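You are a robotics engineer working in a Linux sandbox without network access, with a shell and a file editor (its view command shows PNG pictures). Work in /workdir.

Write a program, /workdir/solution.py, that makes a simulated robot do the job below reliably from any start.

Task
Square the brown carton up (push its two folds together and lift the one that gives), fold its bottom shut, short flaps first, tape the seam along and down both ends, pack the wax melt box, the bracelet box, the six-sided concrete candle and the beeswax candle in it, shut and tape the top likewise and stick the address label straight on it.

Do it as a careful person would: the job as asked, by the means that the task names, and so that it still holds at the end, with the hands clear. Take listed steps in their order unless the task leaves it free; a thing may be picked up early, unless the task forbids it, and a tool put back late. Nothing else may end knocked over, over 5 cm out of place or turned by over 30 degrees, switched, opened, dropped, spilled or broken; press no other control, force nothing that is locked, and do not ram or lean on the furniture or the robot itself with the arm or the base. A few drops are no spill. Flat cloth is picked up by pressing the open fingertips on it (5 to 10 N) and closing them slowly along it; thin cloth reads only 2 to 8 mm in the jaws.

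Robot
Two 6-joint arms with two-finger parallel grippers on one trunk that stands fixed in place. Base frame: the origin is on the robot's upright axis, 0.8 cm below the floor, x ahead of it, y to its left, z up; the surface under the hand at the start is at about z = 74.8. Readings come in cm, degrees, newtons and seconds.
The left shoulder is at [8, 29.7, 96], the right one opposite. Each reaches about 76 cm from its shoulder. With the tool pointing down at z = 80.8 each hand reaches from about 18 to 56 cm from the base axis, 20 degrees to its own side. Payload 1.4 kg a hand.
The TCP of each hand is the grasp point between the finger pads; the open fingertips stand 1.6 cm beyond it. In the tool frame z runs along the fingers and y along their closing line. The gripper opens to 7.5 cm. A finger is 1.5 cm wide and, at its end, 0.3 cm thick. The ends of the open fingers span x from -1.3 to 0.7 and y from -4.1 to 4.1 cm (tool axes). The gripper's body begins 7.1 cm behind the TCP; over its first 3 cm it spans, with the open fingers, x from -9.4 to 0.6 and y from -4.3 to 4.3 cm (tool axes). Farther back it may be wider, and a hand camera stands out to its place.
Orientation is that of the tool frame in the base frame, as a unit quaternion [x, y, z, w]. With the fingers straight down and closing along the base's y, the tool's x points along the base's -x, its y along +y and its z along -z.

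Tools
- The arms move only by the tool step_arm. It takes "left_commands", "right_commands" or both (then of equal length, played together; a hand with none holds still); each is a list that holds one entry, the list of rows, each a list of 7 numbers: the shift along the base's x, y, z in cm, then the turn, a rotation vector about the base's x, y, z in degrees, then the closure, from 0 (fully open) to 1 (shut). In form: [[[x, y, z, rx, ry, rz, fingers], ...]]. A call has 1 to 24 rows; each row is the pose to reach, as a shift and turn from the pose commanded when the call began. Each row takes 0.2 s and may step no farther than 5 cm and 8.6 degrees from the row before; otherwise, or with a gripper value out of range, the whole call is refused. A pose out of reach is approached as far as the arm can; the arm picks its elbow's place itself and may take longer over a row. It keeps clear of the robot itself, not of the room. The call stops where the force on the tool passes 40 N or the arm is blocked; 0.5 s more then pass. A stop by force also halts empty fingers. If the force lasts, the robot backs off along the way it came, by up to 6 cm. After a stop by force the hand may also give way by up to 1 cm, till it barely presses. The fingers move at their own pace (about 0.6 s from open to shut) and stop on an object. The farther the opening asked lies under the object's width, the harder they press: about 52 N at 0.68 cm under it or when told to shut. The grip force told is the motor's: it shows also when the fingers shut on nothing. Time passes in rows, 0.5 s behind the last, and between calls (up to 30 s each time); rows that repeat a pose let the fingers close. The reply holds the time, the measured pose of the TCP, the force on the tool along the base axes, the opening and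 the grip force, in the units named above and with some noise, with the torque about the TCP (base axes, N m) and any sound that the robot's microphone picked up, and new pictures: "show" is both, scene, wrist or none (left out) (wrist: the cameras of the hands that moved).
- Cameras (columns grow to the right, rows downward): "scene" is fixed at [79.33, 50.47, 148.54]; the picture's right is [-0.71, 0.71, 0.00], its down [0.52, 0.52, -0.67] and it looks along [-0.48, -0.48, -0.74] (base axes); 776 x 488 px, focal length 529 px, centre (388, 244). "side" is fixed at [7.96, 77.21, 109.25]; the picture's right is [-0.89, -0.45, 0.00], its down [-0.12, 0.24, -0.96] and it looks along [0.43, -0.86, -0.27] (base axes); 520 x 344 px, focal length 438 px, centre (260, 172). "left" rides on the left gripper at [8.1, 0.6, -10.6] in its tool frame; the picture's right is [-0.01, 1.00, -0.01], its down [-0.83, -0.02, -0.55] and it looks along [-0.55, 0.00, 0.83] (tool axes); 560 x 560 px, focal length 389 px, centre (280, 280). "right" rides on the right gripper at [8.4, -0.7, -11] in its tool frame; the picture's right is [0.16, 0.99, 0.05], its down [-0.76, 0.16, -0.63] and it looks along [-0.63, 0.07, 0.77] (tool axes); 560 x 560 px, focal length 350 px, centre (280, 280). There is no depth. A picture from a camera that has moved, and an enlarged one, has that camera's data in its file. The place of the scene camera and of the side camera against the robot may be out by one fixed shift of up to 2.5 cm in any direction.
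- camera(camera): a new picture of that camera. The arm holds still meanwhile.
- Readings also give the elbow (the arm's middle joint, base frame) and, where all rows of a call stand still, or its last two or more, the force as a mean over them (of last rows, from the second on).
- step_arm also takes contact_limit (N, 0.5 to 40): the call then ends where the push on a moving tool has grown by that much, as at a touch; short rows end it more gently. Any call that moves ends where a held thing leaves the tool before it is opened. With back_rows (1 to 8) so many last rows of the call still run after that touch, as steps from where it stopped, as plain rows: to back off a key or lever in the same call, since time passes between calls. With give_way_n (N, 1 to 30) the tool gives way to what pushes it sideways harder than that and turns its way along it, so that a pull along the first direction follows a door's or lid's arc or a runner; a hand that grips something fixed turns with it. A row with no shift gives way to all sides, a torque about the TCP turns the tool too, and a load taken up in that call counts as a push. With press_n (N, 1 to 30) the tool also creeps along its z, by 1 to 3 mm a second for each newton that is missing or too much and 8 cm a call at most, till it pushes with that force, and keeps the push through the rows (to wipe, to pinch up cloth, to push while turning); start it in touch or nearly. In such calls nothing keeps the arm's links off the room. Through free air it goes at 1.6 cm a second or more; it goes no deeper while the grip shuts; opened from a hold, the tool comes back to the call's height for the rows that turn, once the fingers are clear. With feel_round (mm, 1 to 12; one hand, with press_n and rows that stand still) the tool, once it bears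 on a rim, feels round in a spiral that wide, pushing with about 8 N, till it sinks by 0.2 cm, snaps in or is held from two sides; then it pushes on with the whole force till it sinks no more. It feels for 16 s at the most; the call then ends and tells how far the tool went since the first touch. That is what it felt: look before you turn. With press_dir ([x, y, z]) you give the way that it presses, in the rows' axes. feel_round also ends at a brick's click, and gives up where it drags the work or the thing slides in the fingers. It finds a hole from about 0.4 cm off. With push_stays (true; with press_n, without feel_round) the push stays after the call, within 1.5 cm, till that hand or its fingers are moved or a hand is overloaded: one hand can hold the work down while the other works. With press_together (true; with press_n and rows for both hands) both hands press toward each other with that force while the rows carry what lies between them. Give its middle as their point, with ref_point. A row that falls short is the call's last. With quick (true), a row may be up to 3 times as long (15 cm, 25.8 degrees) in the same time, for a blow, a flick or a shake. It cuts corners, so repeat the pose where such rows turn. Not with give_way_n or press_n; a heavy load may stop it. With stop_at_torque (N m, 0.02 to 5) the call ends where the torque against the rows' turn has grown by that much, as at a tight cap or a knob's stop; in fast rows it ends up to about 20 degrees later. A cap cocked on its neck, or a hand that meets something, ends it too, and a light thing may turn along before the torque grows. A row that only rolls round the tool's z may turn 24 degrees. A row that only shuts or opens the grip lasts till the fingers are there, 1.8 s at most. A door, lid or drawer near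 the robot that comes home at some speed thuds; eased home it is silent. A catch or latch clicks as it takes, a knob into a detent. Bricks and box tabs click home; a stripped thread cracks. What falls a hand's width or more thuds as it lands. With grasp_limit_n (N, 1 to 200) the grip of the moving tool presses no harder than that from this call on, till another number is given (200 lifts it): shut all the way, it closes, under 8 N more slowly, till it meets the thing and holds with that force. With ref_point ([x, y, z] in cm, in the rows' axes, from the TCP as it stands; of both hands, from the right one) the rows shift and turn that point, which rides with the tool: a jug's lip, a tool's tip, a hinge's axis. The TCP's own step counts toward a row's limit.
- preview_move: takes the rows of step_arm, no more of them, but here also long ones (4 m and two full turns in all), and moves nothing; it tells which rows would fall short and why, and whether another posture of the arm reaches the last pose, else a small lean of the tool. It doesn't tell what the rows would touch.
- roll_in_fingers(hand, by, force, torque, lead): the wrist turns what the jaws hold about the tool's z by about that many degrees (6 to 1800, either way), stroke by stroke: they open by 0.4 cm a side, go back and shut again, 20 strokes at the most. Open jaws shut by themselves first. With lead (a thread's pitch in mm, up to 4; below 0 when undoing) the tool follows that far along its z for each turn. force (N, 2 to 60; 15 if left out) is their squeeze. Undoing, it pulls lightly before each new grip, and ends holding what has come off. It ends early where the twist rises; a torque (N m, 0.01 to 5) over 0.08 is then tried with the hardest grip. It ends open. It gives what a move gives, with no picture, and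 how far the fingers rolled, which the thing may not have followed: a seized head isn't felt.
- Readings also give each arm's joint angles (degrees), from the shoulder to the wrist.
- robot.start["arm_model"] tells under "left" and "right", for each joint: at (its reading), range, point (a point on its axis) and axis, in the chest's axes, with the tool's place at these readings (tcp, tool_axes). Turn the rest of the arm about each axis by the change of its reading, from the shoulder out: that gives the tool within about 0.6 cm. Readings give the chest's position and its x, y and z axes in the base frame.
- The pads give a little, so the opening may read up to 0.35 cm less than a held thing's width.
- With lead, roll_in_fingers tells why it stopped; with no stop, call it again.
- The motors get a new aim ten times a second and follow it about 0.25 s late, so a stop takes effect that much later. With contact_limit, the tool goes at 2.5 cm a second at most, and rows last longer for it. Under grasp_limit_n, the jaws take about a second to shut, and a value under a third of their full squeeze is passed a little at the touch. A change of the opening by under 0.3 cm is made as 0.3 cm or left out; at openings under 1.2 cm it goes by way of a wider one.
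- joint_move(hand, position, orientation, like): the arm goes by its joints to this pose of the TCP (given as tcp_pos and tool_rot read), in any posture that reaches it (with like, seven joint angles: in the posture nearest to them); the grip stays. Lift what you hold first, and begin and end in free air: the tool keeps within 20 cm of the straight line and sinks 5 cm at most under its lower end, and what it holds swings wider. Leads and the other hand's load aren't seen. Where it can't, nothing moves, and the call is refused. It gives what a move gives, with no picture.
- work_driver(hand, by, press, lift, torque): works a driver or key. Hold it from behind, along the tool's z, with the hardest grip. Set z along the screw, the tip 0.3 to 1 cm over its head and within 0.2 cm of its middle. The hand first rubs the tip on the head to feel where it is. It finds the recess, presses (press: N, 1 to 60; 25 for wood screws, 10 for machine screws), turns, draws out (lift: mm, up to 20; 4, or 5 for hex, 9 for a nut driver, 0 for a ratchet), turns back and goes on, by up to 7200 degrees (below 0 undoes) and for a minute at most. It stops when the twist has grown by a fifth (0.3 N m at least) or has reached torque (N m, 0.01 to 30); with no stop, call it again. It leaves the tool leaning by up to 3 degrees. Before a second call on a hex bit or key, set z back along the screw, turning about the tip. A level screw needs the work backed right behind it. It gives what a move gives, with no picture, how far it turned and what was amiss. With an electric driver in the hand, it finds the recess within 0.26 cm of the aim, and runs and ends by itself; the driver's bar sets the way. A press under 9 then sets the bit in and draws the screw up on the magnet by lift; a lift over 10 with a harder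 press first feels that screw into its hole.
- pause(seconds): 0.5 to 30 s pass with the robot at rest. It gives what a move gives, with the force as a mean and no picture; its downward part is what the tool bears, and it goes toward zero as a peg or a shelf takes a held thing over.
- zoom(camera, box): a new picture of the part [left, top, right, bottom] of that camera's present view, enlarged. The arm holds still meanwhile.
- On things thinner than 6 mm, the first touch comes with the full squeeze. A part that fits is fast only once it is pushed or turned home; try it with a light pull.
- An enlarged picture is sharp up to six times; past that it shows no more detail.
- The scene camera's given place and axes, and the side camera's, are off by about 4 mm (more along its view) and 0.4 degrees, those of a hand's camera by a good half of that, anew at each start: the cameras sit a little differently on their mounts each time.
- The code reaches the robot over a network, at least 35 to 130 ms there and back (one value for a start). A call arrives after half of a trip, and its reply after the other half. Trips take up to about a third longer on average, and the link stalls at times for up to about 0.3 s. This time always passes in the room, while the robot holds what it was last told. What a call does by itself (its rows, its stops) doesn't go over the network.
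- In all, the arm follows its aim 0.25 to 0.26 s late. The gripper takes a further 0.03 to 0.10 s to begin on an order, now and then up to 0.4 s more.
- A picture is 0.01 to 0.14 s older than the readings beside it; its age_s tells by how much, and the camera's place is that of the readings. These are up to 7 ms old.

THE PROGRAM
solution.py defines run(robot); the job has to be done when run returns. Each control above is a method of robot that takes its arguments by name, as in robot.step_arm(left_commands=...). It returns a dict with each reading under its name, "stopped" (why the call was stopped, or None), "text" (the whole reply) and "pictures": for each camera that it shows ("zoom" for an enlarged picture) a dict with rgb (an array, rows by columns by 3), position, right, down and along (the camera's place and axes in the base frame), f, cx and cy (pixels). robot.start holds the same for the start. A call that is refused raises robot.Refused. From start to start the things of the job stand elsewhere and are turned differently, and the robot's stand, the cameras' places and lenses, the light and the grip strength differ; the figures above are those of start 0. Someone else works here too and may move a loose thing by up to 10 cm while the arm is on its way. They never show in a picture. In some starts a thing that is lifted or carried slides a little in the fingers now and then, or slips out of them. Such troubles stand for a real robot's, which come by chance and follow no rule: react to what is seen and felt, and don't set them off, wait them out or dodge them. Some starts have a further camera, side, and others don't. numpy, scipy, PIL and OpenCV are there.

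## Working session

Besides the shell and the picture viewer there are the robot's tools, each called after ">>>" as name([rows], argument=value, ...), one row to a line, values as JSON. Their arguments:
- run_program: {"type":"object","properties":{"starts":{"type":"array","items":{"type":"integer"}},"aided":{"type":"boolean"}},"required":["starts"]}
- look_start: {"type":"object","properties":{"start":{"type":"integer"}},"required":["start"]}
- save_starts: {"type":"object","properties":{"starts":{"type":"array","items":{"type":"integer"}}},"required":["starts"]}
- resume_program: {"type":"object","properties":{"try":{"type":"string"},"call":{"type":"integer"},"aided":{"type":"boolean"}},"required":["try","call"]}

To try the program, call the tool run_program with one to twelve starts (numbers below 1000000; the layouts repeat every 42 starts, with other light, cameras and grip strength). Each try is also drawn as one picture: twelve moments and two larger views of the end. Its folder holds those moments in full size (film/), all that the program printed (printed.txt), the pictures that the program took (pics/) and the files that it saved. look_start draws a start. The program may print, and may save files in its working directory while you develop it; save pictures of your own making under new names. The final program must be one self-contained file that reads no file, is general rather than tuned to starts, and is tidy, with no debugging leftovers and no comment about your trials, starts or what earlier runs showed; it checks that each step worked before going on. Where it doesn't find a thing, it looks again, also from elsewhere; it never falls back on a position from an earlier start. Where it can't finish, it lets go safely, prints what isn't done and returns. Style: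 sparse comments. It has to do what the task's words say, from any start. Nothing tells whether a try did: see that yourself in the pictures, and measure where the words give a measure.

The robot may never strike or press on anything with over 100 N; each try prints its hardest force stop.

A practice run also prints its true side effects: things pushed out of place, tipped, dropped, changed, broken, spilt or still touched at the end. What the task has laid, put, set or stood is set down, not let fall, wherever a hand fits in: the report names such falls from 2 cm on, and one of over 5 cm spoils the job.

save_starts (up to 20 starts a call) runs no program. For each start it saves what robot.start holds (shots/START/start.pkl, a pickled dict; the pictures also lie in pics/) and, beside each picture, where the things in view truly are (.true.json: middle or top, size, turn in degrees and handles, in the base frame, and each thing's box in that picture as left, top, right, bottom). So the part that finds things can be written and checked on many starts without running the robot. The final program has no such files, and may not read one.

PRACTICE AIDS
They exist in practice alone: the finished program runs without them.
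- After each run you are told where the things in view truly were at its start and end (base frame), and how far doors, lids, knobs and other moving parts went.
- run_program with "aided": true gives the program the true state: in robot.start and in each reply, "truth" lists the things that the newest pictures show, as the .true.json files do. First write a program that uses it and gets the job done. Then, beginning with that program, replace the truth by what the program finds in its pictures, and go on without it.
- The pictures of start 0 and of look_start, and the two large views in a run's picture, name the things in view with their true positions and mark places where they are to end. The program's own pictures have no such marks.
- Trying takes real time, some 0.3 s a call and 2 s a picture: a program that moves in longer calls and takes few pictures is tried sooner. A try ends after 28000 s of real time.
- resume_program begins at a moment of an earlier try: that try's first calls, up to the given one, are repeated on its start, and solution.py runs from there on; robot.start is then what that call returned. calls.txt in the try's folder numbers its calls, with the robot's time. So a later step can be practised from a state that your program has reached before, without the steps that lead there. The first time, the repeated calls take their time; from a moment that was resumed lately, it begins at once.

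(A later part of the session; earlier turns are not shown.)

```bash
cd /workdir && cat src/h_tape.py src/i_pack.py src/y_run.py
```

```text
# ---------------------------------------------------------------- taping and turning over

END = LONG / 2 + BOARD + ROLLER_RADIUS
# Roller along the seam and above the top, the gun's pitch, push outward and downward, the gun's yaw.
TAPE_START = ((END + 2.5, 3, 37), (END + 2.5, -1.2, 45, 0, 0, -8), (END + 1.5, -3.1, 53, 0, 0, -9))
TAPE_FAR_END = ((END + .3, -3.3, 56, -7, 0, -9), (END + .3, -1.5, 56, -7, 0, -9))
TAPE_FAR_EDGE = ((END, .1, 52, -7, -1, -6), (END - .4, .9, 49, -6, 0, -3), (END - 1.8, 1.2, 46, -4.5, 3))
TAPE_TOP = tuple((x, ROLLER_RADIUS - .3, pitch, -pull, 6) for x, pitch, pull in (
    (8.6, 45, 3.5), (8.6, 45, 1), (5.5, 44, 4.5), (2, 43, 4.5), (-2, 40, 4.5), (-5.5, 33, 4.5), (-9, 27, 4.5), (-9, 27, 1)))
TAPE_NEAR_EDGE = ((-10.3, .9, 25, -3, 4), (-END, .6, 25, -2, 1), (-END - .1, -.4, 25))
TAPE_NEAR_END = ((-END + .3, -.8, 25, 6, 1), (-END + .3, -2.6, 25, 7.5, 2), (-END + .3, -5.1, 25, 7.5, 3))
TAPE_CUT = ((-END + .6, -5.1, 40, 7.5, 2), (-END + .8, -5, 50, 7, 2), (-END + .4, -5, 58, 6, 3))
TAPE_OFF = ((-15.5, -5, 52),)


def roll_tape(grasp, top, stages):
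    """Aims for the gun's roller on the lengthwise carton."""
    def aim(x, z, pitch, outward=0, down=0, yaw=0):
        G = spin(yaw) @ turn(pitch * Y) @ turn(90 * X)
        return Aim(vec(x, 0, top + z), G @ grasp.R, None, vec(outward, 0, -down), PAD + (ROLLER - grasp.point) @ grasp.R)

    return [aim(*stage) for stage in stages]


class Taper(Folder):
    def taping_site(self, rim):
        sites = self.sites(np.arange(42, 54), np.arange(-7, 4), range(18, 40, 3))
        aims = {self.left: [push_left_flap(rim, -2, .5), back_wall(rim, 2.5), push_left_flap(rim, 5.6, 0, 0, 25)],
                self.right: [pinch_right_flap(rim), push_right_flap(rim, .4, 4.8),
                             *roll_tape(grasp_on(self.gun, self.gun.tilt, 0), rim, TAPE_START + TAPE_NEAR_EDGE + TAPE_OFF)]}
        cost = norm((sites - vec(47, -2, self.level, 28)) / vec(10, 10, 1, 20), axis=1)
        return self.choose_site(sites, cost, .85 * FOOTPRINT, aims, [self.gun])

    def tape(self):
        """Up the far end, along the seam and down the near end, while the left hand holds the carton."""
        rig, gun, left, right = self.rig, self.gun, self.left, self.right
        grasp, = self.pick(gun, lambda: [grasp_on(gun, gun.tilt, 0)])
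        site, rim = self.carton.x, rim_height(self.carton.x)
        hold, track = partial(push_left_flap, rim + .1), site[:4].copy()

        def roll(stages, face=ZERO, speed=.6):
            """Keeps to the seam, and takes the face that the roller presses on to be where it is felt."""
            for aim in roll_tape(grasp, rim + BOARD, stages):
                self.play(track, {right: [aim]}, speed, swing=3)
                S = spin(site[3])
                off = (right.point(aim.by) - site[:3]) @ S - aim.point
                shift = (track - site[:4])[:3] @ S * (1 - face) + .8 * off * face - .6 * off * Y
                track[:3] = site[:3] + S @ np.clip(shift, -1.2, 1.2)
                log('roller', *roller_state(self, grasp), shift.round(1))

        self.go(right, site, roll_tape(grasp, rim + BOARD, TAPE_START)[0], .7)
        grasp = self.in_hand(gun, grasp)
        rig.heard = ''
        roll(TAPE_START, speed=1)
        self.play(self.seat, {left: [hold(-2.4, -.5, 18, ahead=2, roll=28)]})
        roll(TAPE_FAR_END, X)
        roll(TAPE_FAR_EDGE)
        roll(TAPE_TOP[:2], Z)
        self.play(self.seat, {left: [hold(-2.4, .6, 2, roll=28), hold(-1, 1.5, roll=28)]}, 1.5)
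        self.play(site, {left: [hold(5.6, 1.5, 0, 60, -1), hold(5.6, 0, 12, 60, -1)]}, 1.5)
        roll(TAPE_TOP[2:], Z)
        self.play(site, {left: [hold(5.6, 1.5, 0, 60, -1), hold(5.6, 1.5, 0, 25, 0), hold(5.6, -.3, 15, 25, 0)]})
        roll(TAPE_NEAR_EDGE)
        roll(TAPE_NEAR_END, X)
        roll(TAPE_CUT)
        roll(TAPE_OFF, speed=1.5)
        self.play(site, {left: [hold(5.6, 2, 0, 25, 0), hold(13, 6, 0, 25, 0)]}, 2)
        self.put(gun, gun.x[:4], grasp)

    def side_grip(self, arm, stages):
        """Closed fingertips against a long wall, turned so that the arm gets through all the stages."""
        azimuth, dip, roll = grid(range(-32, 33, 8), (8, 14, 20), range(0, 360, 12))
        z = toward(azimuth - 90 * arm.side) * cos(dip)[:, None] - np.outer(sin(dip), Z)
        R = frame(z, Z) @ spin(roll)

        def aims(R):
            return [seen_from_base(site, Aim(vec(x, arm.side * (SHORT / 2 + .4 + out), height), R, 1, -arm.side * push * Y))
                    for site, x, height, out, push in stages]

        best, flaw = self.rig.choose({arm: postures(arm, np.zeros(4), aims(R))}, (azimuth ** 2 + dip ** 2) / 500, 2,
                                     opening=0, shape=self.obstacles(self.carton), alone=True)
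        log('side', flaw, azimuth[best], dip[best], roll[best], margin(postures(arm, np.zeros(4), aims(R[best]))).round())
        return aims(R[best])

    def turn_over(self):
        """Lifts the carton between two fingertips near its open end, so that it swings over."""
        carton, arms = self.carton, self.rig.arms
        self.watch(*arms)
        now = carton.x[:4]
        goal = vec(43, 0, self.level, 10)
        goal[0] += max(0, 1.5 - self.inset(upright([FOOTPRINT], goal)[0]).min())
        stages = [(now, -2.5, 9.5, 3.5, 0), (now, -2.5, 8.4, 1.5, 0), (now, -2.5, 8.4, 0, 0), (now, -2.5, 8.4, 0, 7)]
        stages += [(goal, x, height, 0, 7) for x, height in
                   ((-2.5, 8.6), (-2.5, 19), (-7, 18.5), (-3, 16.5), (1, 14.5), (2, 12), (2.5, 9.3))]
        stages += [(goal, 2.5, 9.3, 0, 0), (goal, 2.5, 10, 3.5, 0)]
        paths = {arm: self.side_grip(arm, stages) for arm in arms}
        for arm in arms:
            self.go(arm, np.zeros(4), paths[arm][0])
        for first, last, speed in ((1, 4, .5), (4, 5, .8), (5, 6, .8), (6, 9, .8), (9, 11, .8), (11, 13, .8)):
            self.play(np.zeros(4), {arm: path[first:last] for arm, path in paths.items()}, speed, rest=3)
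        carton.x = np.r_[goal, 90, 0, 0, 0, 0, 90]
        self.watch(*arms)


# ---------------------------------------------------------------- packing and labelling

FLOOR = 2 * BOARD
SPREAD_FLAP = ((12, 0, 5.5), (0, 0, 5.5), (-20, 2, 5.5), (-45, 4, 5.3), (-70, 5, 5), (-95, 6, 4.5), (-110, 7, 4.3))
LABEL_SPOT = vec(-1, -3, 0)


def canted(good, grasp, rotvec):
    """The grasp as it sets the good down on one edge, which keeps the wrist off the long flaps."""
    S = turn(rotvec)
    return grasp._replace(point=dot(S, grasp.point[..., None, :]) + good.width / 2 * sin(norm(rotvec, axis=-1))[..., None] * Z,
                          R=S @ grasp.R)


def pinch_label(azimuth, dip, flip):
    """Level jaws on the free end of the label, at the corner that they come from."""
    z = toward(azimuth) * cos(dip)[..., None] - np.multiply.outer(sin(dip), Z)
    point = -5.6 * X - np.multiply.outer(np.clip(azimuth / 13, -2.6, 2.6), Y)
    return Aim(point, frame(z, np.multiply.outer(flip, Z)), by=ZERO)


def lay_label(grasp, dip, top, height):
    return grasp._replace(point=grasp.point + LABEL_SPOT + (top + height) * Z, R=turn(np.multiply.outer(18 - dip, Y)) @ grasp.R)


def press_label(top, R, x, z, down=0.):
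    return Aim(LABEL_SPOT + vec(x, 0, top + z), R, 1, -down * Z)


class Packer(Taper):
    def packing_site(self):
        sites = self.sites(range(36, 52), range(-4, 13), range(40, 86, 5))
        aims = {arm: [push_short_flap(arm.side, TALL, *stage) for stage in ((-110, 0, 4.3, -1), (-85, 0, 9.5), (100, 0, 4.3))]
                for arm in self.rig.arms}
        aims[self.right] += [pinch_right_flap(TALL), above(pinch_right_flap(TALL), 5)]
        aims[self.left] += [Aim(vec(5 * end, 0, z), leaning(-12, 90 + 90 * end, 90 + 90 * end)) for end in (-1, 1) for z in (2, 19)]
        cost = norm((sites - vec(44, 2, self.level, 45)) / vec(10, 10, 1, 30), axis=1)
        return self.choose_site(sites, cost, FOOTPRINT, aims)

    def open_top(self):
        """Bends the short flaps outward, which leaves room for the hand."""
        carton, arms = self.carton, self.rig.arms
        self.carry(self.packing_site())

        def both(*stages):
            return {arm: [push_short_flap(arm.side, TALL, *stage, -1) for stage in stages] for arm in arms}

        for _ in range(3):
            for arm, (aim,) in both((9, 0, 10)).items():
                self.go(arm, carton.x, aim)
            self.play(carton.x, both(*SPREAD_FLAP), .7)
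            self.rig.wait(6)
            self.play(carton.x, both((-80, 0, 4.5), (-40, 0, 6), (-20, 0, 10)), 1.5)
            carton.x[[NEAR_FLAP, FAR_FLAP]] = -60
            self.watch(*arms)
            if carton.x[[NEAR_FLAP, FAR_FLAP]].max() < -45:
                return
        raise Failed('the top flaps do not stay open')

    def slot(self, good):
        """The boxes go on each other at the far end, the concrete candle to the near end, the tall one between."""
        lower, upper, concrete, _ = self.goods
        furthest = LONG / 2 - .7 - good.length / 2
        if good is lower:
            return vec(furthest, 0, FLOOR)
        if good is upper:
            return vec(min(furthest, lower.packed[0] + .3), lower.packed[1], FLOOR + lower.height)
        if good is concrete:
            return vec(-furthest, -.5, FLOOR)
        spots = np.stack(grid(np.arange(-5, 1, .2), [1.4], [FLOOR]), -1)
        gaps = [box.packed[0] - box.length / 2 - spots[:, 0] for box in (lower, upper)]
        return spots[np.min(gaps + [norm(spots - concrete.packed[:3], axis=1) - concrete.length / 2], 0).argmax()]

    def in_carton(self, slot):
        site = self.carton.x
        return np.concatenate([site[:3] + slot[..., :3] @ spin(site[3]).T, site[3] + slot[..., 3:]], -1)

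    def plan_packing(self, good):
        """A grasp, the grasp once the good is lifted, the cant to set it down with, and its slot."""
        arm, box = self.left, good.period == 180
        tilts, alongs = grid(range(-25, 16, 5), np.linspace(0, .33, 4) * good.length if box else [0])
        rolls, cants = grid(range(0, 360, good.period), (0, -10, 10) if box else [0])
        up = grasp_on(good, *np.broadcast_arrays(tilts[:, None], rolls, cants, alongs[:, None]))
        q = postures(arm, good.x, [up, above(up, 6)])
        picks = lack(margin(q).min(-1), 10) + lack(self.rig.gap(arm, q, 7, self.screens(good)).min(-1), 1) + abs(cants) / 20
        g, way, x, y, lean = grid(range(len(tilts)), np.add.outer((0, 180), [0] if box else (0, -10, 10)), (0, -.3),
                                  (0, -.5, .5, -1, 1), (0, -6, 6, -11, 11) if good.height < good.length else [0])
        g = g.astype(int)
        k, ideal = picks.argmin(1)[g], self.slot(good)
        slots = np.c_[ideal + np.c_[x * np.sign(ideal[0]), y, 0 * x], way - rolls[k]]
        leans = lean[:, None] * toward(rolls[k])
        down = canted(good, grasp_on(good, tilts[g], rolls[k], 0, alongs[g]), leans)
        q = postures(arm, self.in_carton(slots), [above(down, height) for height in (0, 4, 8, 12)])
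        cost = picks.min(1)[g] + abs(x) + abs(y) / 4 + alongs[g] / 10 + abs(tilts[g]) / 100 + abs(lean) / 25
        best, flaw = self.rig.choose({arm: q}, cost, 1.3, opening=good.width + .6, shape=self.screens(good), alone=True)
        g, k = g[best], k[best]
        log('pack', good.name, slots[best], 'flaw %.1f pick %.1f' % (flaw, picks[g, k]), margin(q[best]).round(), self.rig.gap(arm, q[best], good.width + .6, self.screens(good), True), tilts[g], alongs[g], cants[k], lean[best])
        if picks[g, k] + flaw > 3 and not good.restaged:
            good.restaged = True
            return self.shift(good, np.vstack([self.work_zone(), dots(self.carton.shape) * (X + Y)]))
        return (*(grasp_on(good, tilts[g], rolls[k], cant, alongs[g]) for cant in (cants[k], 0)), leans[best], slots[best])

    def follow_carton(self):
        for good in self.goods:
            if good.packed is not None:
                good.x[:4] = self.in_carton(good.packed)

    def pack_one(self, good):
        carton, arm = self.carton, self.left
        _, grasp, lean, slot = self.pick(good, lambda: self.plan_packing(good))
        for _ in range(3):
            before = carton.x
            self.go(arm, self.in_carton(slot), above(grasp, 12.5 - slot[2]), .7)
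            self.watch()
            if norm((carton.x - before)[:2]) < 1:
                break
        grasp = canted(good, self.in_hand(good, grasp), lean)
        found = fit(standing_carton, carton.x, STANDING_SPREAD, [self.rig.view(arm)], .8, slack=.3)
        log('refine', found.evidence, found.x - carton.x, miss(carton, found.x))
        if found.evidence > .35:
            carton.x = found.x
        self.follow_carton()
        site, hover = self.in_carton(slot), above(grasp, 11.5 - slot[2])
        self.play(site, {arm: [hover]})
        track = self.settle(arm, site, hover)
        self.play(track, {arm: [above(grasp, .25)]}, contact_limit=22)
        self.release(good, site, good.width + 1)
        good.packed = slot
        self.play(track, {arm: [hover]}, 1.5)
        if not self.recognise(good, [self.rig.view(arm), self.rig.look(arm, good.middle, 30, 75)], 3):
            raise Failed(f'the {good.name} is not where it was set down')
        good.packed = np.r_[(good.x[:3] - carton.x[:3]) @ spin(carton.x[3]), good.x[3] - carton.x[3]]
        log('packed', good.packed, slot)

    def pack(self):
        self.rig.stand_by(self.right)
        for good in self.goods:
            if good.packed is None:
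                self.pack_one(good)
        self.things = [thing for thing in self.things if thing not in self.goods]

    def fold_top_short_flaps(self):
        self.watch(*self.rig.arms)
        if not any(self.bend_short_flaps(angle, 8) > 52 for angle in (100, 106, 110)):
            raise Failed('the short flaps do not stay folded')

    def plan_label(self, top):
        arm = self.right
        azimuth, dip, flip = grid(range(-50, 61, 5), (8, 12, 16, 22), (1, -1))
        grasp = pinch_label(azimuth, dip, flip)
        q = np.concatenate([postures(arm, self.feeder.x, [grasp, above(grasp, 0, 3.5), above(grasp, 8, 3)]),
                            postures(arm, self.carton.x, [above(lay_label(grasp, dip, top, 2.5), 0, back) for back in (0, 7)])], 1)
        cost = abs(azimuth - 25) / 60 + abs(dip - 12) / 12 + lack(self.rig.gap(arm, q[:, :3], 2, self.carton.shape, True).min(1), 1.5)
        best, flaw = self.rig.choose({arm: q}, cost, 1.5, opening=2, shape=self.obstacles(self.feeder, self.carton), alone=True)
        log('label', flaw, azimuth[best], dip[best], flip[best], margin(q[best]).round(), self.rig.gap(arm, q[best], 2, self.carton.shape, True))
        return pinch_label(azimuth[best], dip[best], flip[best]), dip[best]

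    def plan_pressing(self, top):
        """How the left fingers get at the label while the right ones hold it."""
        tilt, azimuth, roll = grid(range(20, 66, 5), range(-140, -19, 10), range(-60, 61, 20))
        R = leaning(tilt, azimuth, azimuth + roll)
        q = postures(self.left, self.carton.x, [press_label(top, R, x, z) for x, z in ((3, 5), (0, 2), (0, 0))])
        best, flaw = self.rig.choose({self.left: q}, abs(tilt - 35) / 80 + abs(roll) / 120, 1.5, opening=0,
                                     shape=self.obstacles(self.carton))
        log('press', flaw, tilt[best], azimuth[best], roll[best], margin(q[best]).round())
        return partial(press_label, top, R[best])

    def label(self):
        rig, feeder, left, right = self.rig, self.feeder, self.left, self.right
        self.watch(left)
        site, top = self.carton.x, rim_height(self.carton.x) + BOARD
        self.find(right, feeder)
        grasp, dip = self.plan_label(top)
        self.go(right, feeder.x, above(grasp, 0, 4)._replace(grip=closure(2)))
        track = self.settle(right, feeder.x, above(grasp, 0, 4))
        self.play(track, {right: [grasp]})
        rig.grip(right, 1, 20)
        self.play(track, {right: [above(grasp, 2, 1)]}, .5)
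        self.play(track, {right: [above(grasp, 8, 3)]})
        right.carry(upright([cuboid(-4, 5.7, -3.8, 3.8, 4, 8)], feeder.x))
        lay = partial(lay_label, grasp, dip, top)
        self.go(right, site, lay(8), .6)
        track = self.settle(right, site, lay(8))
        self.play(track, {right: [lay(2.5)]}, .6)
        press = self.plan_pressing(top)
        self.go(left, site, press(3, 5))
        self.play(site, {left: [press(3, 0), press(3, 0, 8), press(3, 2), press(0, 2)]}, .7)
        right.let_go()
        self.play(site, {left: [press(0, 0), press(0, 0, 12)], right: [lay(2.5)._replace(grip=.85)] * 2}, .7)
        self.play(site, {right: [above(lay(2.2), -1, 4), above(lay(2.2), 0, 7)]}, .6)
        self.play(site, {left: [press(0, 2), press(-4, 2), press(-4, 0), press(-4, 0, 10), press(-4, 5)]}, .7)
        rig.stand_by(right)
        self.watch(left)
        rig.stand_by(left)


# ---------------------------------------------------------------- the job

class Job(Packer):
    STEPS = ('survey', 'make_room', 'square', 'stand', 'fold_short_flaps', 'fold_long_flaps', 'tape', 'turn_over',
             'open_top', 'pack', 'fold_top_short_flaps', 'fold_long_flaps', 'tape', 'label')

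    def back_off(self):
        """Frees both hands after a mishap."""
        rig = self.rig
        for thing in self.things:
            arm = thing.held
            if arm and (thing is self.carton or arm.width < thing.width - 1):
                self.release(thing, np.r_[arm.point(arm.load.mean(0))[:2], thing.x[2:4]], 4)
        poses = {arm: arm.pose() for arm in rig.arms if rig.gap(arm, arm.q) < 2.5}
        rig.move({arm: [arm.to(p - back * R[:, 2] + vec(0, aside * arm.side, up), R, by=ZERO)
                        for back, aside, up in ((0, 0, 0), (2, 0, 1), (3, 1, 7))] for arm, (p, R) in poses.items()}, 1.5)
        for thing in self.things:
            if thing.held:
                self.put(thing, thing.x, thing.grasp)

    def do(self, step):
        for attempt in range(3):
            try:
                if attempt:
                    self.back_off()
                    if step not in ('survey', 'make_room'):
                        self.watch_tube() if self.carton.model is lying_carton else self.watch(*self.rig.arms)
                return getattr(self, step)()
            except (Failed, self.rig.robot.Refused) as trouble:
                log('!!TROUBLE', trouble)
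                if attempt == 2 or step == 'tape':
                    raise
```

```bash
cd /workdir && cat src/d_rig.py dev/h.py; grep " S " runs/070_start12/log.txt
```

```text
# ---------------------------------------------------------------- the robot

# How far the truth may lie from the readings: joint zeros, base shift, base tilt, camera shift, camera turn.
ARM_ERROR = vec(.6, .6, .8, 2.2, 1.5, 2.5, .7, .7, .7, .4, .4, .4, .25, .25, .4, .25, .25, .25)
SCENE_ERROR = vec(1.4, 1.4, 1.4, .4, .4, .4)
VIEW_SPREAD = vec(.15, .15, .15, .3, .3, .3)
Order = namedtuple('Order', 'p R grip')


def lack(value, wanted):
    """A cost that is 0 where the value is ample and 3 where it is nil."""
    return 3 * np.maximum(0, 1 - value / wanted) ** 2


def told_place(picture):
    return vec(picture['position']), np.column_stack([picture[key] for key in ('right', 'down', 'along')])


class Arm:
    """Translates between true poses on one side and readings and orders on the other."""

    def __init__(self, hand, start):
        self.hand, self.side = hand, 1 if hand == 'left' else -1
        self.error = 0 * ARM_ERROR
        self.read(start)
        p, R = self.told
        self.order, self.adrift = Order(p, R, 0), False
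        eye, axes = told_place(start['pictures'][hand])
        self.mount = (eye - p) @ R, R.T @ axes
        self.let_go()

    def read(self, reply):
        hand = self.hand
        self.told = vec(reply[hand + '_tcp_pos']), Rotation.from_quat(reply[hand + '_tool_rot']).as_matrix()
        self.q = inverse(self.side, *self.told)
        self.width, self.force = reply[hand + '_grip_width'], vec(reply[hand + '_contact_force'])

    def carry(self, shape, weight=0.):
        p, R = self.pose()
        self.load, self.weight = (corners(shape) - p) @ R, weight

    def let_go(self):
        self.load, self.weight = np.zeros((0, 3)), 0.

    def true(self, points):
        return (points - shoulder(self.side)) @ turn(-self.error[9:12]) + shoulder(self.side) + self.error[6:9]

    def pose(self, q=None):
        p, R, _ = skeleton(self.side, (self.q if q is None else q) + self.error[:6])
        return self.true(p), turn(self.error[9:12]) @ R

    def point(self, by=TIP, q=None):
        p, R = self.pose(q)
        return p + R @ by

    def camera(self, q=None):
        p, R = self.pose(q)
        offset, axes = twisted(self.mount, self.error[12:])
        return p + R @ offset, R @ axes

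    def joints(self, point, R, by=TIP):
        """The joint readings at which the tool's point `by` truly is at the given point."""
        tilt, base = turn(self.error[9:12]), shoulder(self.side)
        return inverse(self.side, (point - R @ by - base - self.error[6:9]) @ tilt + base, tilt.T @ R) - self.error[:6]

    def at(self, q, grip=None):
        return Order(*skeleton(self.side, np.clip(q, JOINT_LOW - 3.5, JOINT_HIGH + 3.5))[:2], grip)

    def to(self, point, R, grip=None, force=ZERO, by=TIP):
        """The order under which the soft joints bear the load and push with the force at that pose."""
        q = self.joints(point, R, by)
        nudged = q + np.degrees(1e-4) * np.eye(6)
        torque = (self.point(by, nudged) - self.point(by, q)) @ force
        if self.weight:
            middle = self.load.mean(0)
            torque += (self.point(middle, nudged) - self.point(middle, q))[:, 2] * self.weight
        return self.at(q + 1e4 * torque / JOINT_STIFFNESS, grip)

    def shifted(self, shift, grip=None):
        return Order(self.order.p + shift, self.order.R, grip)

    def balls(self, q=None, opening=None):
        """Spheres that cover the load, hand and arm; the last six are the upper arm."""
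        p, R, (motor, knuckle, elbow, root) = skeleton(self.side, (self.q if q is None else q) + self.error[:6])
        local = np.vstack([np.pad(self.load, ((0, 0), (0, 1))), hand_balls(self.width if opening is None else opening)])
        links = [motor, *np.linspace(knuckle, elbow, 7), *np.linspace(elbow, root, 7)[1:]]
        centres = np.concatenate([p[..., None, :] + local[:, :3] @ np.swapaxes(R, -1, -2), np.stack(links, -2)], -2)
        return self.true(centres), np.r_[local[:, 3], [4.4] * len(links)]


class Rig:
    """Moves both arms clear of the obstacles and takes pictures."""

    BODY = [cuboid(-20, 14, -42, 42, 60, 91), column(-3, 0, 6, 91, 170, 6)]

    def __init__(self, robot, obstacles):
        self.robot, self.obstacles = robot, obstacles
        self.left, self.right = self.arms = [Arm(hand, robot.start) for hand in ('left', 'right')]
        self.scene_picture, self.scene_error = robot.start['pictures']['scene'], 0 * SCENE_ERROR
        self.random, self.heard = np.random.default_rng(0), ''

    def other(self, arm):
        return self.right if arm is self.left else self.left

    def call(self, tool, **arguments):
        reply = getattr(self.robot, tool)(**arguments)
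        for arm in self.arms:
            if arm.hand + '_tcp_pos' in reply:
                arm.read(reply)
        self.heard += str(reply.get('heard', ''))
        return reply

    def wait(self, seconds):
        self.call('pause', seconds=seconds)

    def move(self, paths, speed=3., swing=7., rest=1, **options):
        """Plays the arms' lists of orders together, at so many cm and degrees a row."""
        rows = {arm: [arm.order] for arm in paths}
        for goals in zip(*paths.values()):
            legs = [(own, own[-1], goal, turn_of(goal.R @ own[-1].R.T)) for own, goal in zip(rows.values(), goals)]
            count = 1 + int(max(max(norm(b.p - a.p) / speed, norm(w) / swing) for _, a, b, w in legs))
            for own, a, b, w in legs:
                own += [Order(a.p + f * (b.p - a.p), turn(f * w) @ a.R, a.grip if b.grip is None else b.grip)
                        for f in np.arange(1, count + 1) / count]
        rows = {arm: own[1:] + own[-1:] * rest for arm, own in rows.items()}
        while any(rows.values()):
            reply = self.call('step_arm', **options, **{
                arm.hand + '_commands': [[np.r_[p - arm.order.p, turn_of(R @ arm.order.R.T), grip].tolist()
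                                          for p, R, grip in own[:24]]] for arm, own in rows.items()})
            stop = reply['stopped'] or next((f'{key}: {reply[key]}' for key in reply if 'out of reach' in key), None)
            for arm, own in rows.items():
                arm.order = Order(*arm.told, own[:24][-1].grip) if stop else own[:24][-1]
                arm.adrift |= bool(stop) or 'press_n' in options
            if stop and 'left the tool' in stop and not any(len(arm.load) for arm in rows):
                done = int(re.search(r'row (\d+)', stop)[1]) - 1
                return self.move({arm: own[done:] for arm, own in rows.items()}, speed, swing, 0, **options)
            if stop:
                raise Failed(stop)
            rows = {arm: own[24:] for arm, own in rows.items()}

    def grip(self, arm, closure, force=200):
        self.move({arm: [arm.shifted(ZERO, closure)]}, rest=0, grasp_limit_n=force)

    def gap(self, arm, q, opening=None, shape=None, alone=False):
        """Clearance of one or many postures from the obstacles and the other arm."""
        centres, radii = arm.balls(q, opening)
        gap = clearance(centres[..., :-6, :], radii[:-6], self.BODY + (self.obstacles() if shape is None else shape))
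        if alone:
            return gap
        others, sizes = self.other(arm).balls()
        gaps = np.full(centres.shape[:-1], 99.)
        near = ((centres > others.min(0) - 13) & (centres < others.max(0) + 13)).all(-1)
        gaps[near] = (cdist(centres[near], others) - sizes).min(1)
        return np.minimum(gap, (gaps - radii).min(-1) - 2)

    def choose(self, series, cost, room=2.5, **options):
        """Index and flaw of the best of many series of postures: cheap, clear of things, off the joints' ends."""
        series = {arm: q.reshape(len(cost), -1, 6) for arm, q in series.items()}
        flaw = sum(lack(margin(q).min(1), 10) for q in series.values())
        best, total = None, np.inf
        for batch in np.array_split(np.argsort(cost + flaw), 1 + len(cost) // 60):
            if (cost + flaw)[batch[0]] >= total:
                break
            for arm, q in series.items():
                flaw[batch] += lack(self.gap(arm, q[batch], **options).min(1), room)
            k = batch[np.argmin((cost + flaw)[batch])]
            if (cost + flaw)[k] < total:
                best, total = k, (cost + flaw)[k]
        return best, flaw[best]

    def route(self, arm, start, goal, opening):
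        """Postures from start to goal, by a roadmap whose links are checked as they are needed."""
        ends, weights = vec(start, goal), vec(1, 1, 1, .6, .6, .4)
        tight = self.gap(arm, ends, opening)

        def shortfall(q):
            need = np.minimum((tight + .1 * cdist(q * weights, ends * weights)).min(1), 3) - .5
            return np.maximum(0, need - self.gap(arm, q, opening))

        p, R = arm.pose(ends)
        nodes = [arm.joints(p + up * Z - back * R[..., 2], R, ZERO) for up in (0, 5, 12) for back in (0, 5, 12)][1:]
        nodes += [middle + self.random.normal(0, size, (8, 6)) / weights
                  for middle in (start, goal, ends.mean(0)) for size in (8, 18, 35)]
        nodes = np.vstack(nodes)
        nodes = np.vstack([ends, nodes[(margin(nodes) > 3) & (shortfall(nodes) == 0)]])
        lengths = cdist(nodes * weights, nodes * weights)
        costs, lacks = lengths + 10, {}
        while True:
            before = shortest_path(costs, indices=1, return_predecessors=True)[1]
            way = [0]
            while way[-1] != 1:
                way.append(before[way[-1]])
            links = [tuple(sorted(link)) for link in zip(way, way[1:])]
            if all(link in lacks for link in links):
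                if max(lacks[link] for link in links) > 2.2:
                    raise Failed(f'no free way for the {arm.hand} arm')
                return nodes[way]
            for i, j in set(links) - set(lacks):
                lacks[i, j] = shortfall(np.linspace(nodes[i], nodes[j], 3 + int(lengths[i, j] / 3))).max()
                costs[i, j] = costs[j, i] = costs[i, j] + 200 * lacks[i, j]

    def travel(self, arm, order, pace=1.):
        """Takes the arm through free air to the order."""
        if arm.adrift:
            self.call('joint_move', hand=arm.hand, position=arm.order.p.tolist(),
                      orientation=Rotation.from_matrix(arm.order.R).as_quat().tolist())
            arm.adrift = False
        opening = arm.width if order.grip is None else max(arm.width, 7.5 * (1 - order.grip))
        way = self.route(arm, inverse(arm.side, *arm.order[:2]), inverse(arm.side, *order[:2]), opening)
        orders = []
        for a, b in zip(way, way[1:]):
            p, R, _ = skeleton(arm.side, np.linspace(a, b, 11))
            rate = max(norm(np.diff(p, axis=0), axis=1).max() / 4.4, norm(turn_of(R[1:] @ R[:-1].mT), axis=1).max() / 8)
            orders += [arm.at(q, order.grip) for q in np.linspace(a, b, 2 + int(10 * rate / pace))]
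        self.move({arm: orders[1:]}, 4.8, 8.4)

    def stand_by(self, arm):
        """Puts the hand up at its own side, out of the other one's way."""
        order = arm.to(vec(28, 42 * arm.side, 101), leaning(25, 30 * arm.side, 30 * arm.side))
        if norm(order.p - arm.order.p) > 2:
            self.travel(arm, order)

    def masks(self, riding=None):
        result = []
        for arm in self.arms:
            centres, radii = (values[len(arm.load):] for values in arm.balls())
            result.append((centres, radii * 1.3 + .1 if arm is riding else radii + .6))
        return result

    def view(self, arm):
        picture = self.call('camera', camera=arm.hand)['pictures'][arm.hand]
        view, q = View(picture, arm.camera(), VIEW_SPREAD, self.masks(arm)), arm.q
        view.locate = lambda: arm.camera(q)
        return view

    def scene(self, target, radius):
        """The scene camera's view of a ball round the target."""
        whole = self.scene_picture

        def locate():
            return twisted(told_place(whole), self.scene_error)

        d = (target - locate()[0]) @ locate()[1]
        size = vec(whole['rgb'].shape[1::-1])
        half = size / 2 * np.clip(2 * radius * whole['f'] / d[2] / size[1], .2, 1)
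        middle = np.clip(size / 2 + whole['f'] * d[:2] / d[2], half, size - half)
        box = np.r_[middle - half, middle + half].round().astype(int).tolist()
        view = View(self.call('zoom', camera='scene', box=box)['pictures']['zoom'], locate(),
                    vec(.3, .3, .3, .05, .05, .05), self.masks())
        view.locate = locate
        return view

    def look(self, arm, target, distance=32., slope=55., bearing=None, unlike=()):
        """A hand camera's view of the target, from about that far, that steeply and along that bearing."""
        count = 4000
        far, steep = distance * self.random.uniform(.75, 1.5, count), slope + self.random.uniform(-25, 25, count)
        ahead = heading(target - shoulder(arm.side)) + self.random.normal(0, 70, count)
        sight = toward(ahead) * cos(steep)[:, None] - np.outer(sin(steep), Z)
        eyes = target - far[:, None] * sight
        R = frame(sight, self.random.normal(size=(count, 3))) @ turn(-13 * X) @ arm.mount[1].T
        q = arm.joints(eyes, R, arm.mount[0])
        cost = norm(q - arm.q, axis=1) / 70 + (4 * np.log(far / distance)) ** 2 + ((steep - slope) / 20) ** 2
        if bearing is not None:
            cost += (wrap(ahead - bearing) / 35) ** 2
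        for earlier in unlike:
            cost += 6 * np.exp(-norm(q - earlier, axis=1) / 70)
        centres, radii = self.other(arm).balls()
        along = np.clip(sight @ (target - centres).T, 8, far[:, None])
        beside = norm(target - centres - along[..., None] * sight[:, None], axis=2) - radii
        cost += np.maximum(0, 7 - beside.min(1)) / 2
        best, flaw = self.choose({arm: q}, cost, room=4)
        if flaw > 2:
            raise Failed(f'the {arm.hand} camera finds no viewpoint')
        self.travel(arm, arm.at(q[best]))
        return self.view(arm)


# ================================================================ dev harness
import pickle, time, traceback, glob, os, sys
np.set_printoptions(precision=2, suppress=True, linewidth=220)
cv2.setNumThreads(1)
DEV = dict(n=0, truth={}, seen={}, t=0.)
def log(*a):
    with open('log.txt', 'a') as f: print(f"{DEV['n']} {DEV['t']:.0f}s", *a, file=f)
def flaps():
    T = DEV['truth']; o = ''
    g = lambda n: '%.0f' % T['brown carton ' + n]['now'] if DEV['seen'].get('brown carton ' + n) == DEV['n'] else '-'
    if DEV['seen'].get('brown carton') == DEV['n']: c = T['brown carton']; o = f"C{c['centre']} y{c['yaw']:.0f} t{c['tilt']} "
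    return o + 'w' + '/'.join(g(s + ' wall') for s in ('left', 'back')) + ''.join(' ' + k[0].upper() + ','.join(g(f'{s} {k} flap') for s in ('left', 'right', 'front', 'back')) for k in ('bottom', 'top'))
def miss(thing, x):
    n = {'concrete candle': 'six-sided concrete candle', 'tape gun': 'red tape gun', 'label': 'address label', 'carton': 'brown carton'}.get(thing.name, thing.name)
    t = DEV['truth'].get(n)
    if not t: return ''
    old = '' if DEV['seen'][n] == DEV['n'] else '(old)'
    c = vec(t['centre']); mine = corners(thing.model(x)[:1]).mean(0) if hasattr(thing, 'nominal') else x[:3]
    if thing.name == 'carton': mine = min((thing.model(x)[k].mean((0, 1)) for k in (0, 6)), key=lambda m: norm(m - c))
    return f"ERR{old}{(mine - c).round(1)} {wrap(x[3] - t['yaw'], 30 if 'candle' in n else 90):.0f}" + (f" k{x[6] * thing.nominal[2] / t['size'][2]:.2f}" if hasattr(thing, 'nominal') else '')
def roller_state(j, grasp):
    x = j.carton.x; S = spin(x[3]); o = x[:3] + (rim_height(x) + BOARD) * Z; G = j.right.pose()[1] @ grasp.R.T
    g = DEV['truth']['red tape gun']; hv = vec(g['handles'][0]) - g['centre']; p = 191 - np.degrees(np.arctan2(hv[2], -np.hypot(*hv[:2])))
    true = g['centre'] + spin(g['yaw']) @ turn(p * Y) @ turn(90 * X) @ ROLLER
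    c = DEV['truth']['brown carton']; yaw = x[3] + wrap(c['yaw'] - x[3], 180); T = spin(yaw); w = vec(c['centre'])
    oc = w - np.sign((w - x[:3]) @ S[:, 1]) * 7.675 * T[:, 1] + (TALL / 2 + BOARD) * Z
    return ((j.right.point(PAD + (ROLLER - grasp.point) @ grasp.R) - o) @ S).round(1), round(-np.degrees(np.arcsin(G[2, 0]))), 'true', ((true - oc) @ T).round(1), round(p), round(g['yaw'] - yaw), g['tilt'], 'f', push_estimate(j.right, PAD + (ROLLER - grasp.point) @ grasp.R, x[3])
def push_estimate(arm, by, yaw):
    nudged = arm.q + np.degrees(1e-4) * np.eye(6); J = (arm.point(by, nudged) - arm.point(by)) * 1e4
    tq = (inverse(arm.side, *arm.order[:2]) - arm.q) * JOINT_STIFFNESS
    if arm.weight: m = arm.load.mean(0); tq -= (arm.point(m, nudged) - arm.point(m))[:, 2] * 1e4 * arm.weight
    w = 1 / vec(150, 150, 150, 15, 15, 15)
    return (np.linalg.lstsq(J * w[:, None], tq * w, rcond=None)[0] @ spin(yaw)).round().astype(int)
class Recorder:
    def __init__(s, robot): s.r, s.start, s.Refused = robot, robot.start, robot.Refused
    def __getattr__(s, tool):
        def call(**k):
            r = getattr(s.r, tool)(**k); DEV['n'] += 1; DEV['t'] = r.get('time_s', DEV['t'])
            for t in r.get('truth', []): DEV['truth'][t['name']] = t; DEV['seen'][t['name']] = DEV['n']
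            slim = {**r, 'pictures': {c: {a: b for a, b in p.items() if a != 'rgb'} for c, p in r.get('pictures', {}).items()}}
            with open('rec.pkl', 'ab') as f: pickle.dump((DEV['n'], tool, k, slim), f)
            return r
        return call
_move = Rig.move
def logged_move(self, paths, *a, **k):
    fr = [f for f in traceback.extract_stack() if f.name not in ('logged_move', 'travel', 'grip', 'go', 'play')]
    where = f'{fr[-1].name}:{fr[-1].lineno}'; h = len(self.heard)
    try: _move(self, paths, *a, **k)
    except Failed as e: where += f' !!STOP {e}'; raise
    finally:
        (c1, r1), (c2, r2) = (arm.balls() for arm in self.arms); gap = (cdist(c1, c2) - r2 - r1[:, None]).min()
        log(' ', where, *[f"{arm.hand[0].upper()}{arm.point().round(1)} F{arm.force.round().astype(int)} w{arm.width:.2f} m{min(margin(inverse(arm.side, *o[:2])) for o in paths[arm]):.0f}" for arm in paths], f'gap{gap:.1f}' if gap < 3 else '', flaps(), self.heard[h:])
Rig.move = logged_move
class Saver(pickle.Pickler):
    def persistent_id(s, o):
        if isinstance(o, Recorder): return 'robot'
        if callable(o) and globals().get(getattr(o, '__name__', '')) is o: return o.__name__
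def load_job(file, robot):
    class Loader(pickle.Unpickler):
        def persistent_load(s, n): return robot if n == 'robot' else globals()[n]
    job, dev = Loader(open(file, 'rb')).load(); DEV.update(dev); return job
def run(robot):
    robot = Recorder(robot); first = 0; t0 = robot.start['time_s']
    if t0 > 1:
        for file in sorted(glob.glob('/workdir/runs/*/ck_*.pkl'), key=os.path.getmtime, reverse=True):
            _, k, n, t, x = os.path.basename(file)[:-4].split('_')
            if abs(float(t) - t0) < .3 and abs(float(x) - robot.start['left_tcp_pos'][0]) < .3: break
        else: raise SystemExit('no checkpoint at %s' % t0)
        job, first = load_job(file, robot), int(k)
    else: job = Job(robot); pickle.dump(robot.start, open('start.pkl', 'wb'))
    for k, step in list(enumerate(Job.STEPS))[first:LAST + 1]:
        log('==', k, step)
        try: job.do(step) if hasattr(job, 'do') else getattr(job, step)()
        except Exception as e:
            log(traceback.format_exc()); print('FAILED', k, step, repr(e)[:200]); break
        job.rig.wait(.5)
        Saver(open(f"ck_{k + 1}_{DEV['n']}_{DEV['t']:.2f}_{job.left.told[0][0]:.2f}.pkl", 'wb')).dump((job, DEV))
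    import resource
    print('cpu %.0f s, %.0f MB' % (time.process_time(), resource.getrusage(0).ru_maxrss / 1e3))
440 873s S (0, 0) [ 5.   1.9 -0.5] f[-3  1 -3] [ 3.6 -4.5  8.9] f[2 0 1] [-0.2  8.3  5.7]  y36 t90 w-/90 B-,90,90,90 T99,92,-0,-1
441 874s S (0, 6) [ 5.   1.9 -0.5] f[-3  1 -3] [ 3.6 -4.2  8.8] f[ 1  0 -5] [-0.2  8.3  5.7]  y36 t90 w-/90 B-,90,90,90 T99,92,-0,0
442 876s S (10, 8) [ 5.   1.9 -0.5] f[-3  1 -3] [ 3.5 -2.9  8.7] f[ 2  2 -7] [-0.2  8.3  5.7]  y36 t90 w-/90 B-,90,90,90 T99,92,-0,9
443 877s S (20, 8) [ 5.   1.9 -0.5] f[-3  1 -3] [ 3.5 -1.6  8.5] f[-1  1 -7] [-0.2  8.3  5.7]  y36 t90 w-/90 B-,90,90,90 T99,92,-0,19
444 878s S (28, 7) [ 5.   1.9 -0.5] f[-3  1 -3] [ 3.5 -0.7  8.1] f[ 0  1 -6] [-0.2  8.3  5.7]  y36 t90 w-/90 B-,90,90,90 T99,92,-0,27
445 882s S  [ 1.  10.2 11.3] f[-1  0  1] [ 3.5 -0.7  8.1] f[ 1  1 -6] [-0.2  8.3  5.7]  y36 t90 w90/90 B-,90,-,90 T84,84,-0,27
446 884s S (45, 6) [ 1.  10.1 11.3] f[-1  0  1] [3.4 1.4 7.5] f[-1  1 -8] [-0.4  9.4  5.7]  y36 t90 w90/90 B-,90,-,90 T85,85,-0,34
447 886s S (60, 5) [ 1.  10.1 11.3] f[-1  0  1] [3.5 3.1 5.2] f[-1 -2 -6] [-0.4  9.4  5.7]  y36 t90 w-/90 B-,90,90,90 T87,87,-0,53
448 887s S (75, 5) [ 1.  10.1 11.3] f[-1  0  1] [3.5 4.2 2.7] f[-2 -3 -4] [-0.4  9.4  5.7]  y36 t90 w-/90 B-,90,90,90 T88,88,-0,68
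449 888s S (86, 5) [ 1.  10.1 11.3] f[-1  0  1] [3.5 4.6 0.8] f[-1 -3 -4] [-0.4  9.4  5.7]  y36 t90 w-/90 B-,90,90,90 T89,89,-0,79
450 891s S (-1.5, 0.7, 6) [ 1.  10.1 11.3] f[-1  0  1] [ 3.1 -1.5  0.1] f[-3 -3 -3] [1.3 3.9 5.7]  y24 t90 w-/90 B-,90,90,90 T89,89,-0,80
451 893s S (-3.6, 0.6, 10) [ 1.  10.1 11.3] f[-1  0  1] [ 2.6 -4.  -1.1] f[-3 -3 -3] [1.4 1.4 5.7]  y19 t90 w-/90 B-,90,90,90 T90,90,-0,88
452 894s S (-3.6, 0.3, 17) [ 1.  10.1 11.3] f[-1  0  1] [ 2.4 -4.  -1.7] f[-3 -4 -9] [1.4 1.4 5.7]  y19 t90 w-/90 B-,90,90,90 T90,91,-0,90
457 904s S  [0.2 1.6 6.7] f[ 0 -3 -1] [ 2.4 -4.  -1.7] f[-2 -4 -9] [1.4 1.4 5.7]  y19 t90 w-/90 B-,90,90,90 T90,91,-0,90
458 906s S  [-0.5 -1.4  6.4] f[-2 -8 -3] [ 2.4 -4.  -1.7] f[-2 -4 -9] [1.4 1.4 5.7]  y19 t90 w-/90 B-,90,90,90 T90,91,23,90
459 908s S  [-1.2 -4.4  5.9] f[-2 -5  0] [ 2.3 -4.2 -1.7] f[ -2  -2 -10] [1.1 0.8 5.7]  y20 t90 w-/90 B-,90,90,90 T90,91,46,90
460 909s S  [-1.6 -5.7  5.8] f[ -3 -17  -7] [ 2.2 -4.8 -1.8] f[ -1   0 -13] [0.7 0.  5.7]  y22 t90 w-/90 B-,90,90,90 T90,91,47,90
461 911s S  [-2.  -7.5  5.6] f[ -4 -23 -11] [ 2.1 -6.  -2. ] f[  1   5 -15] [-0.  -1.5  5.7]  y27 t90 w-/90 B-,90,90,90 T90,91,48,90
```

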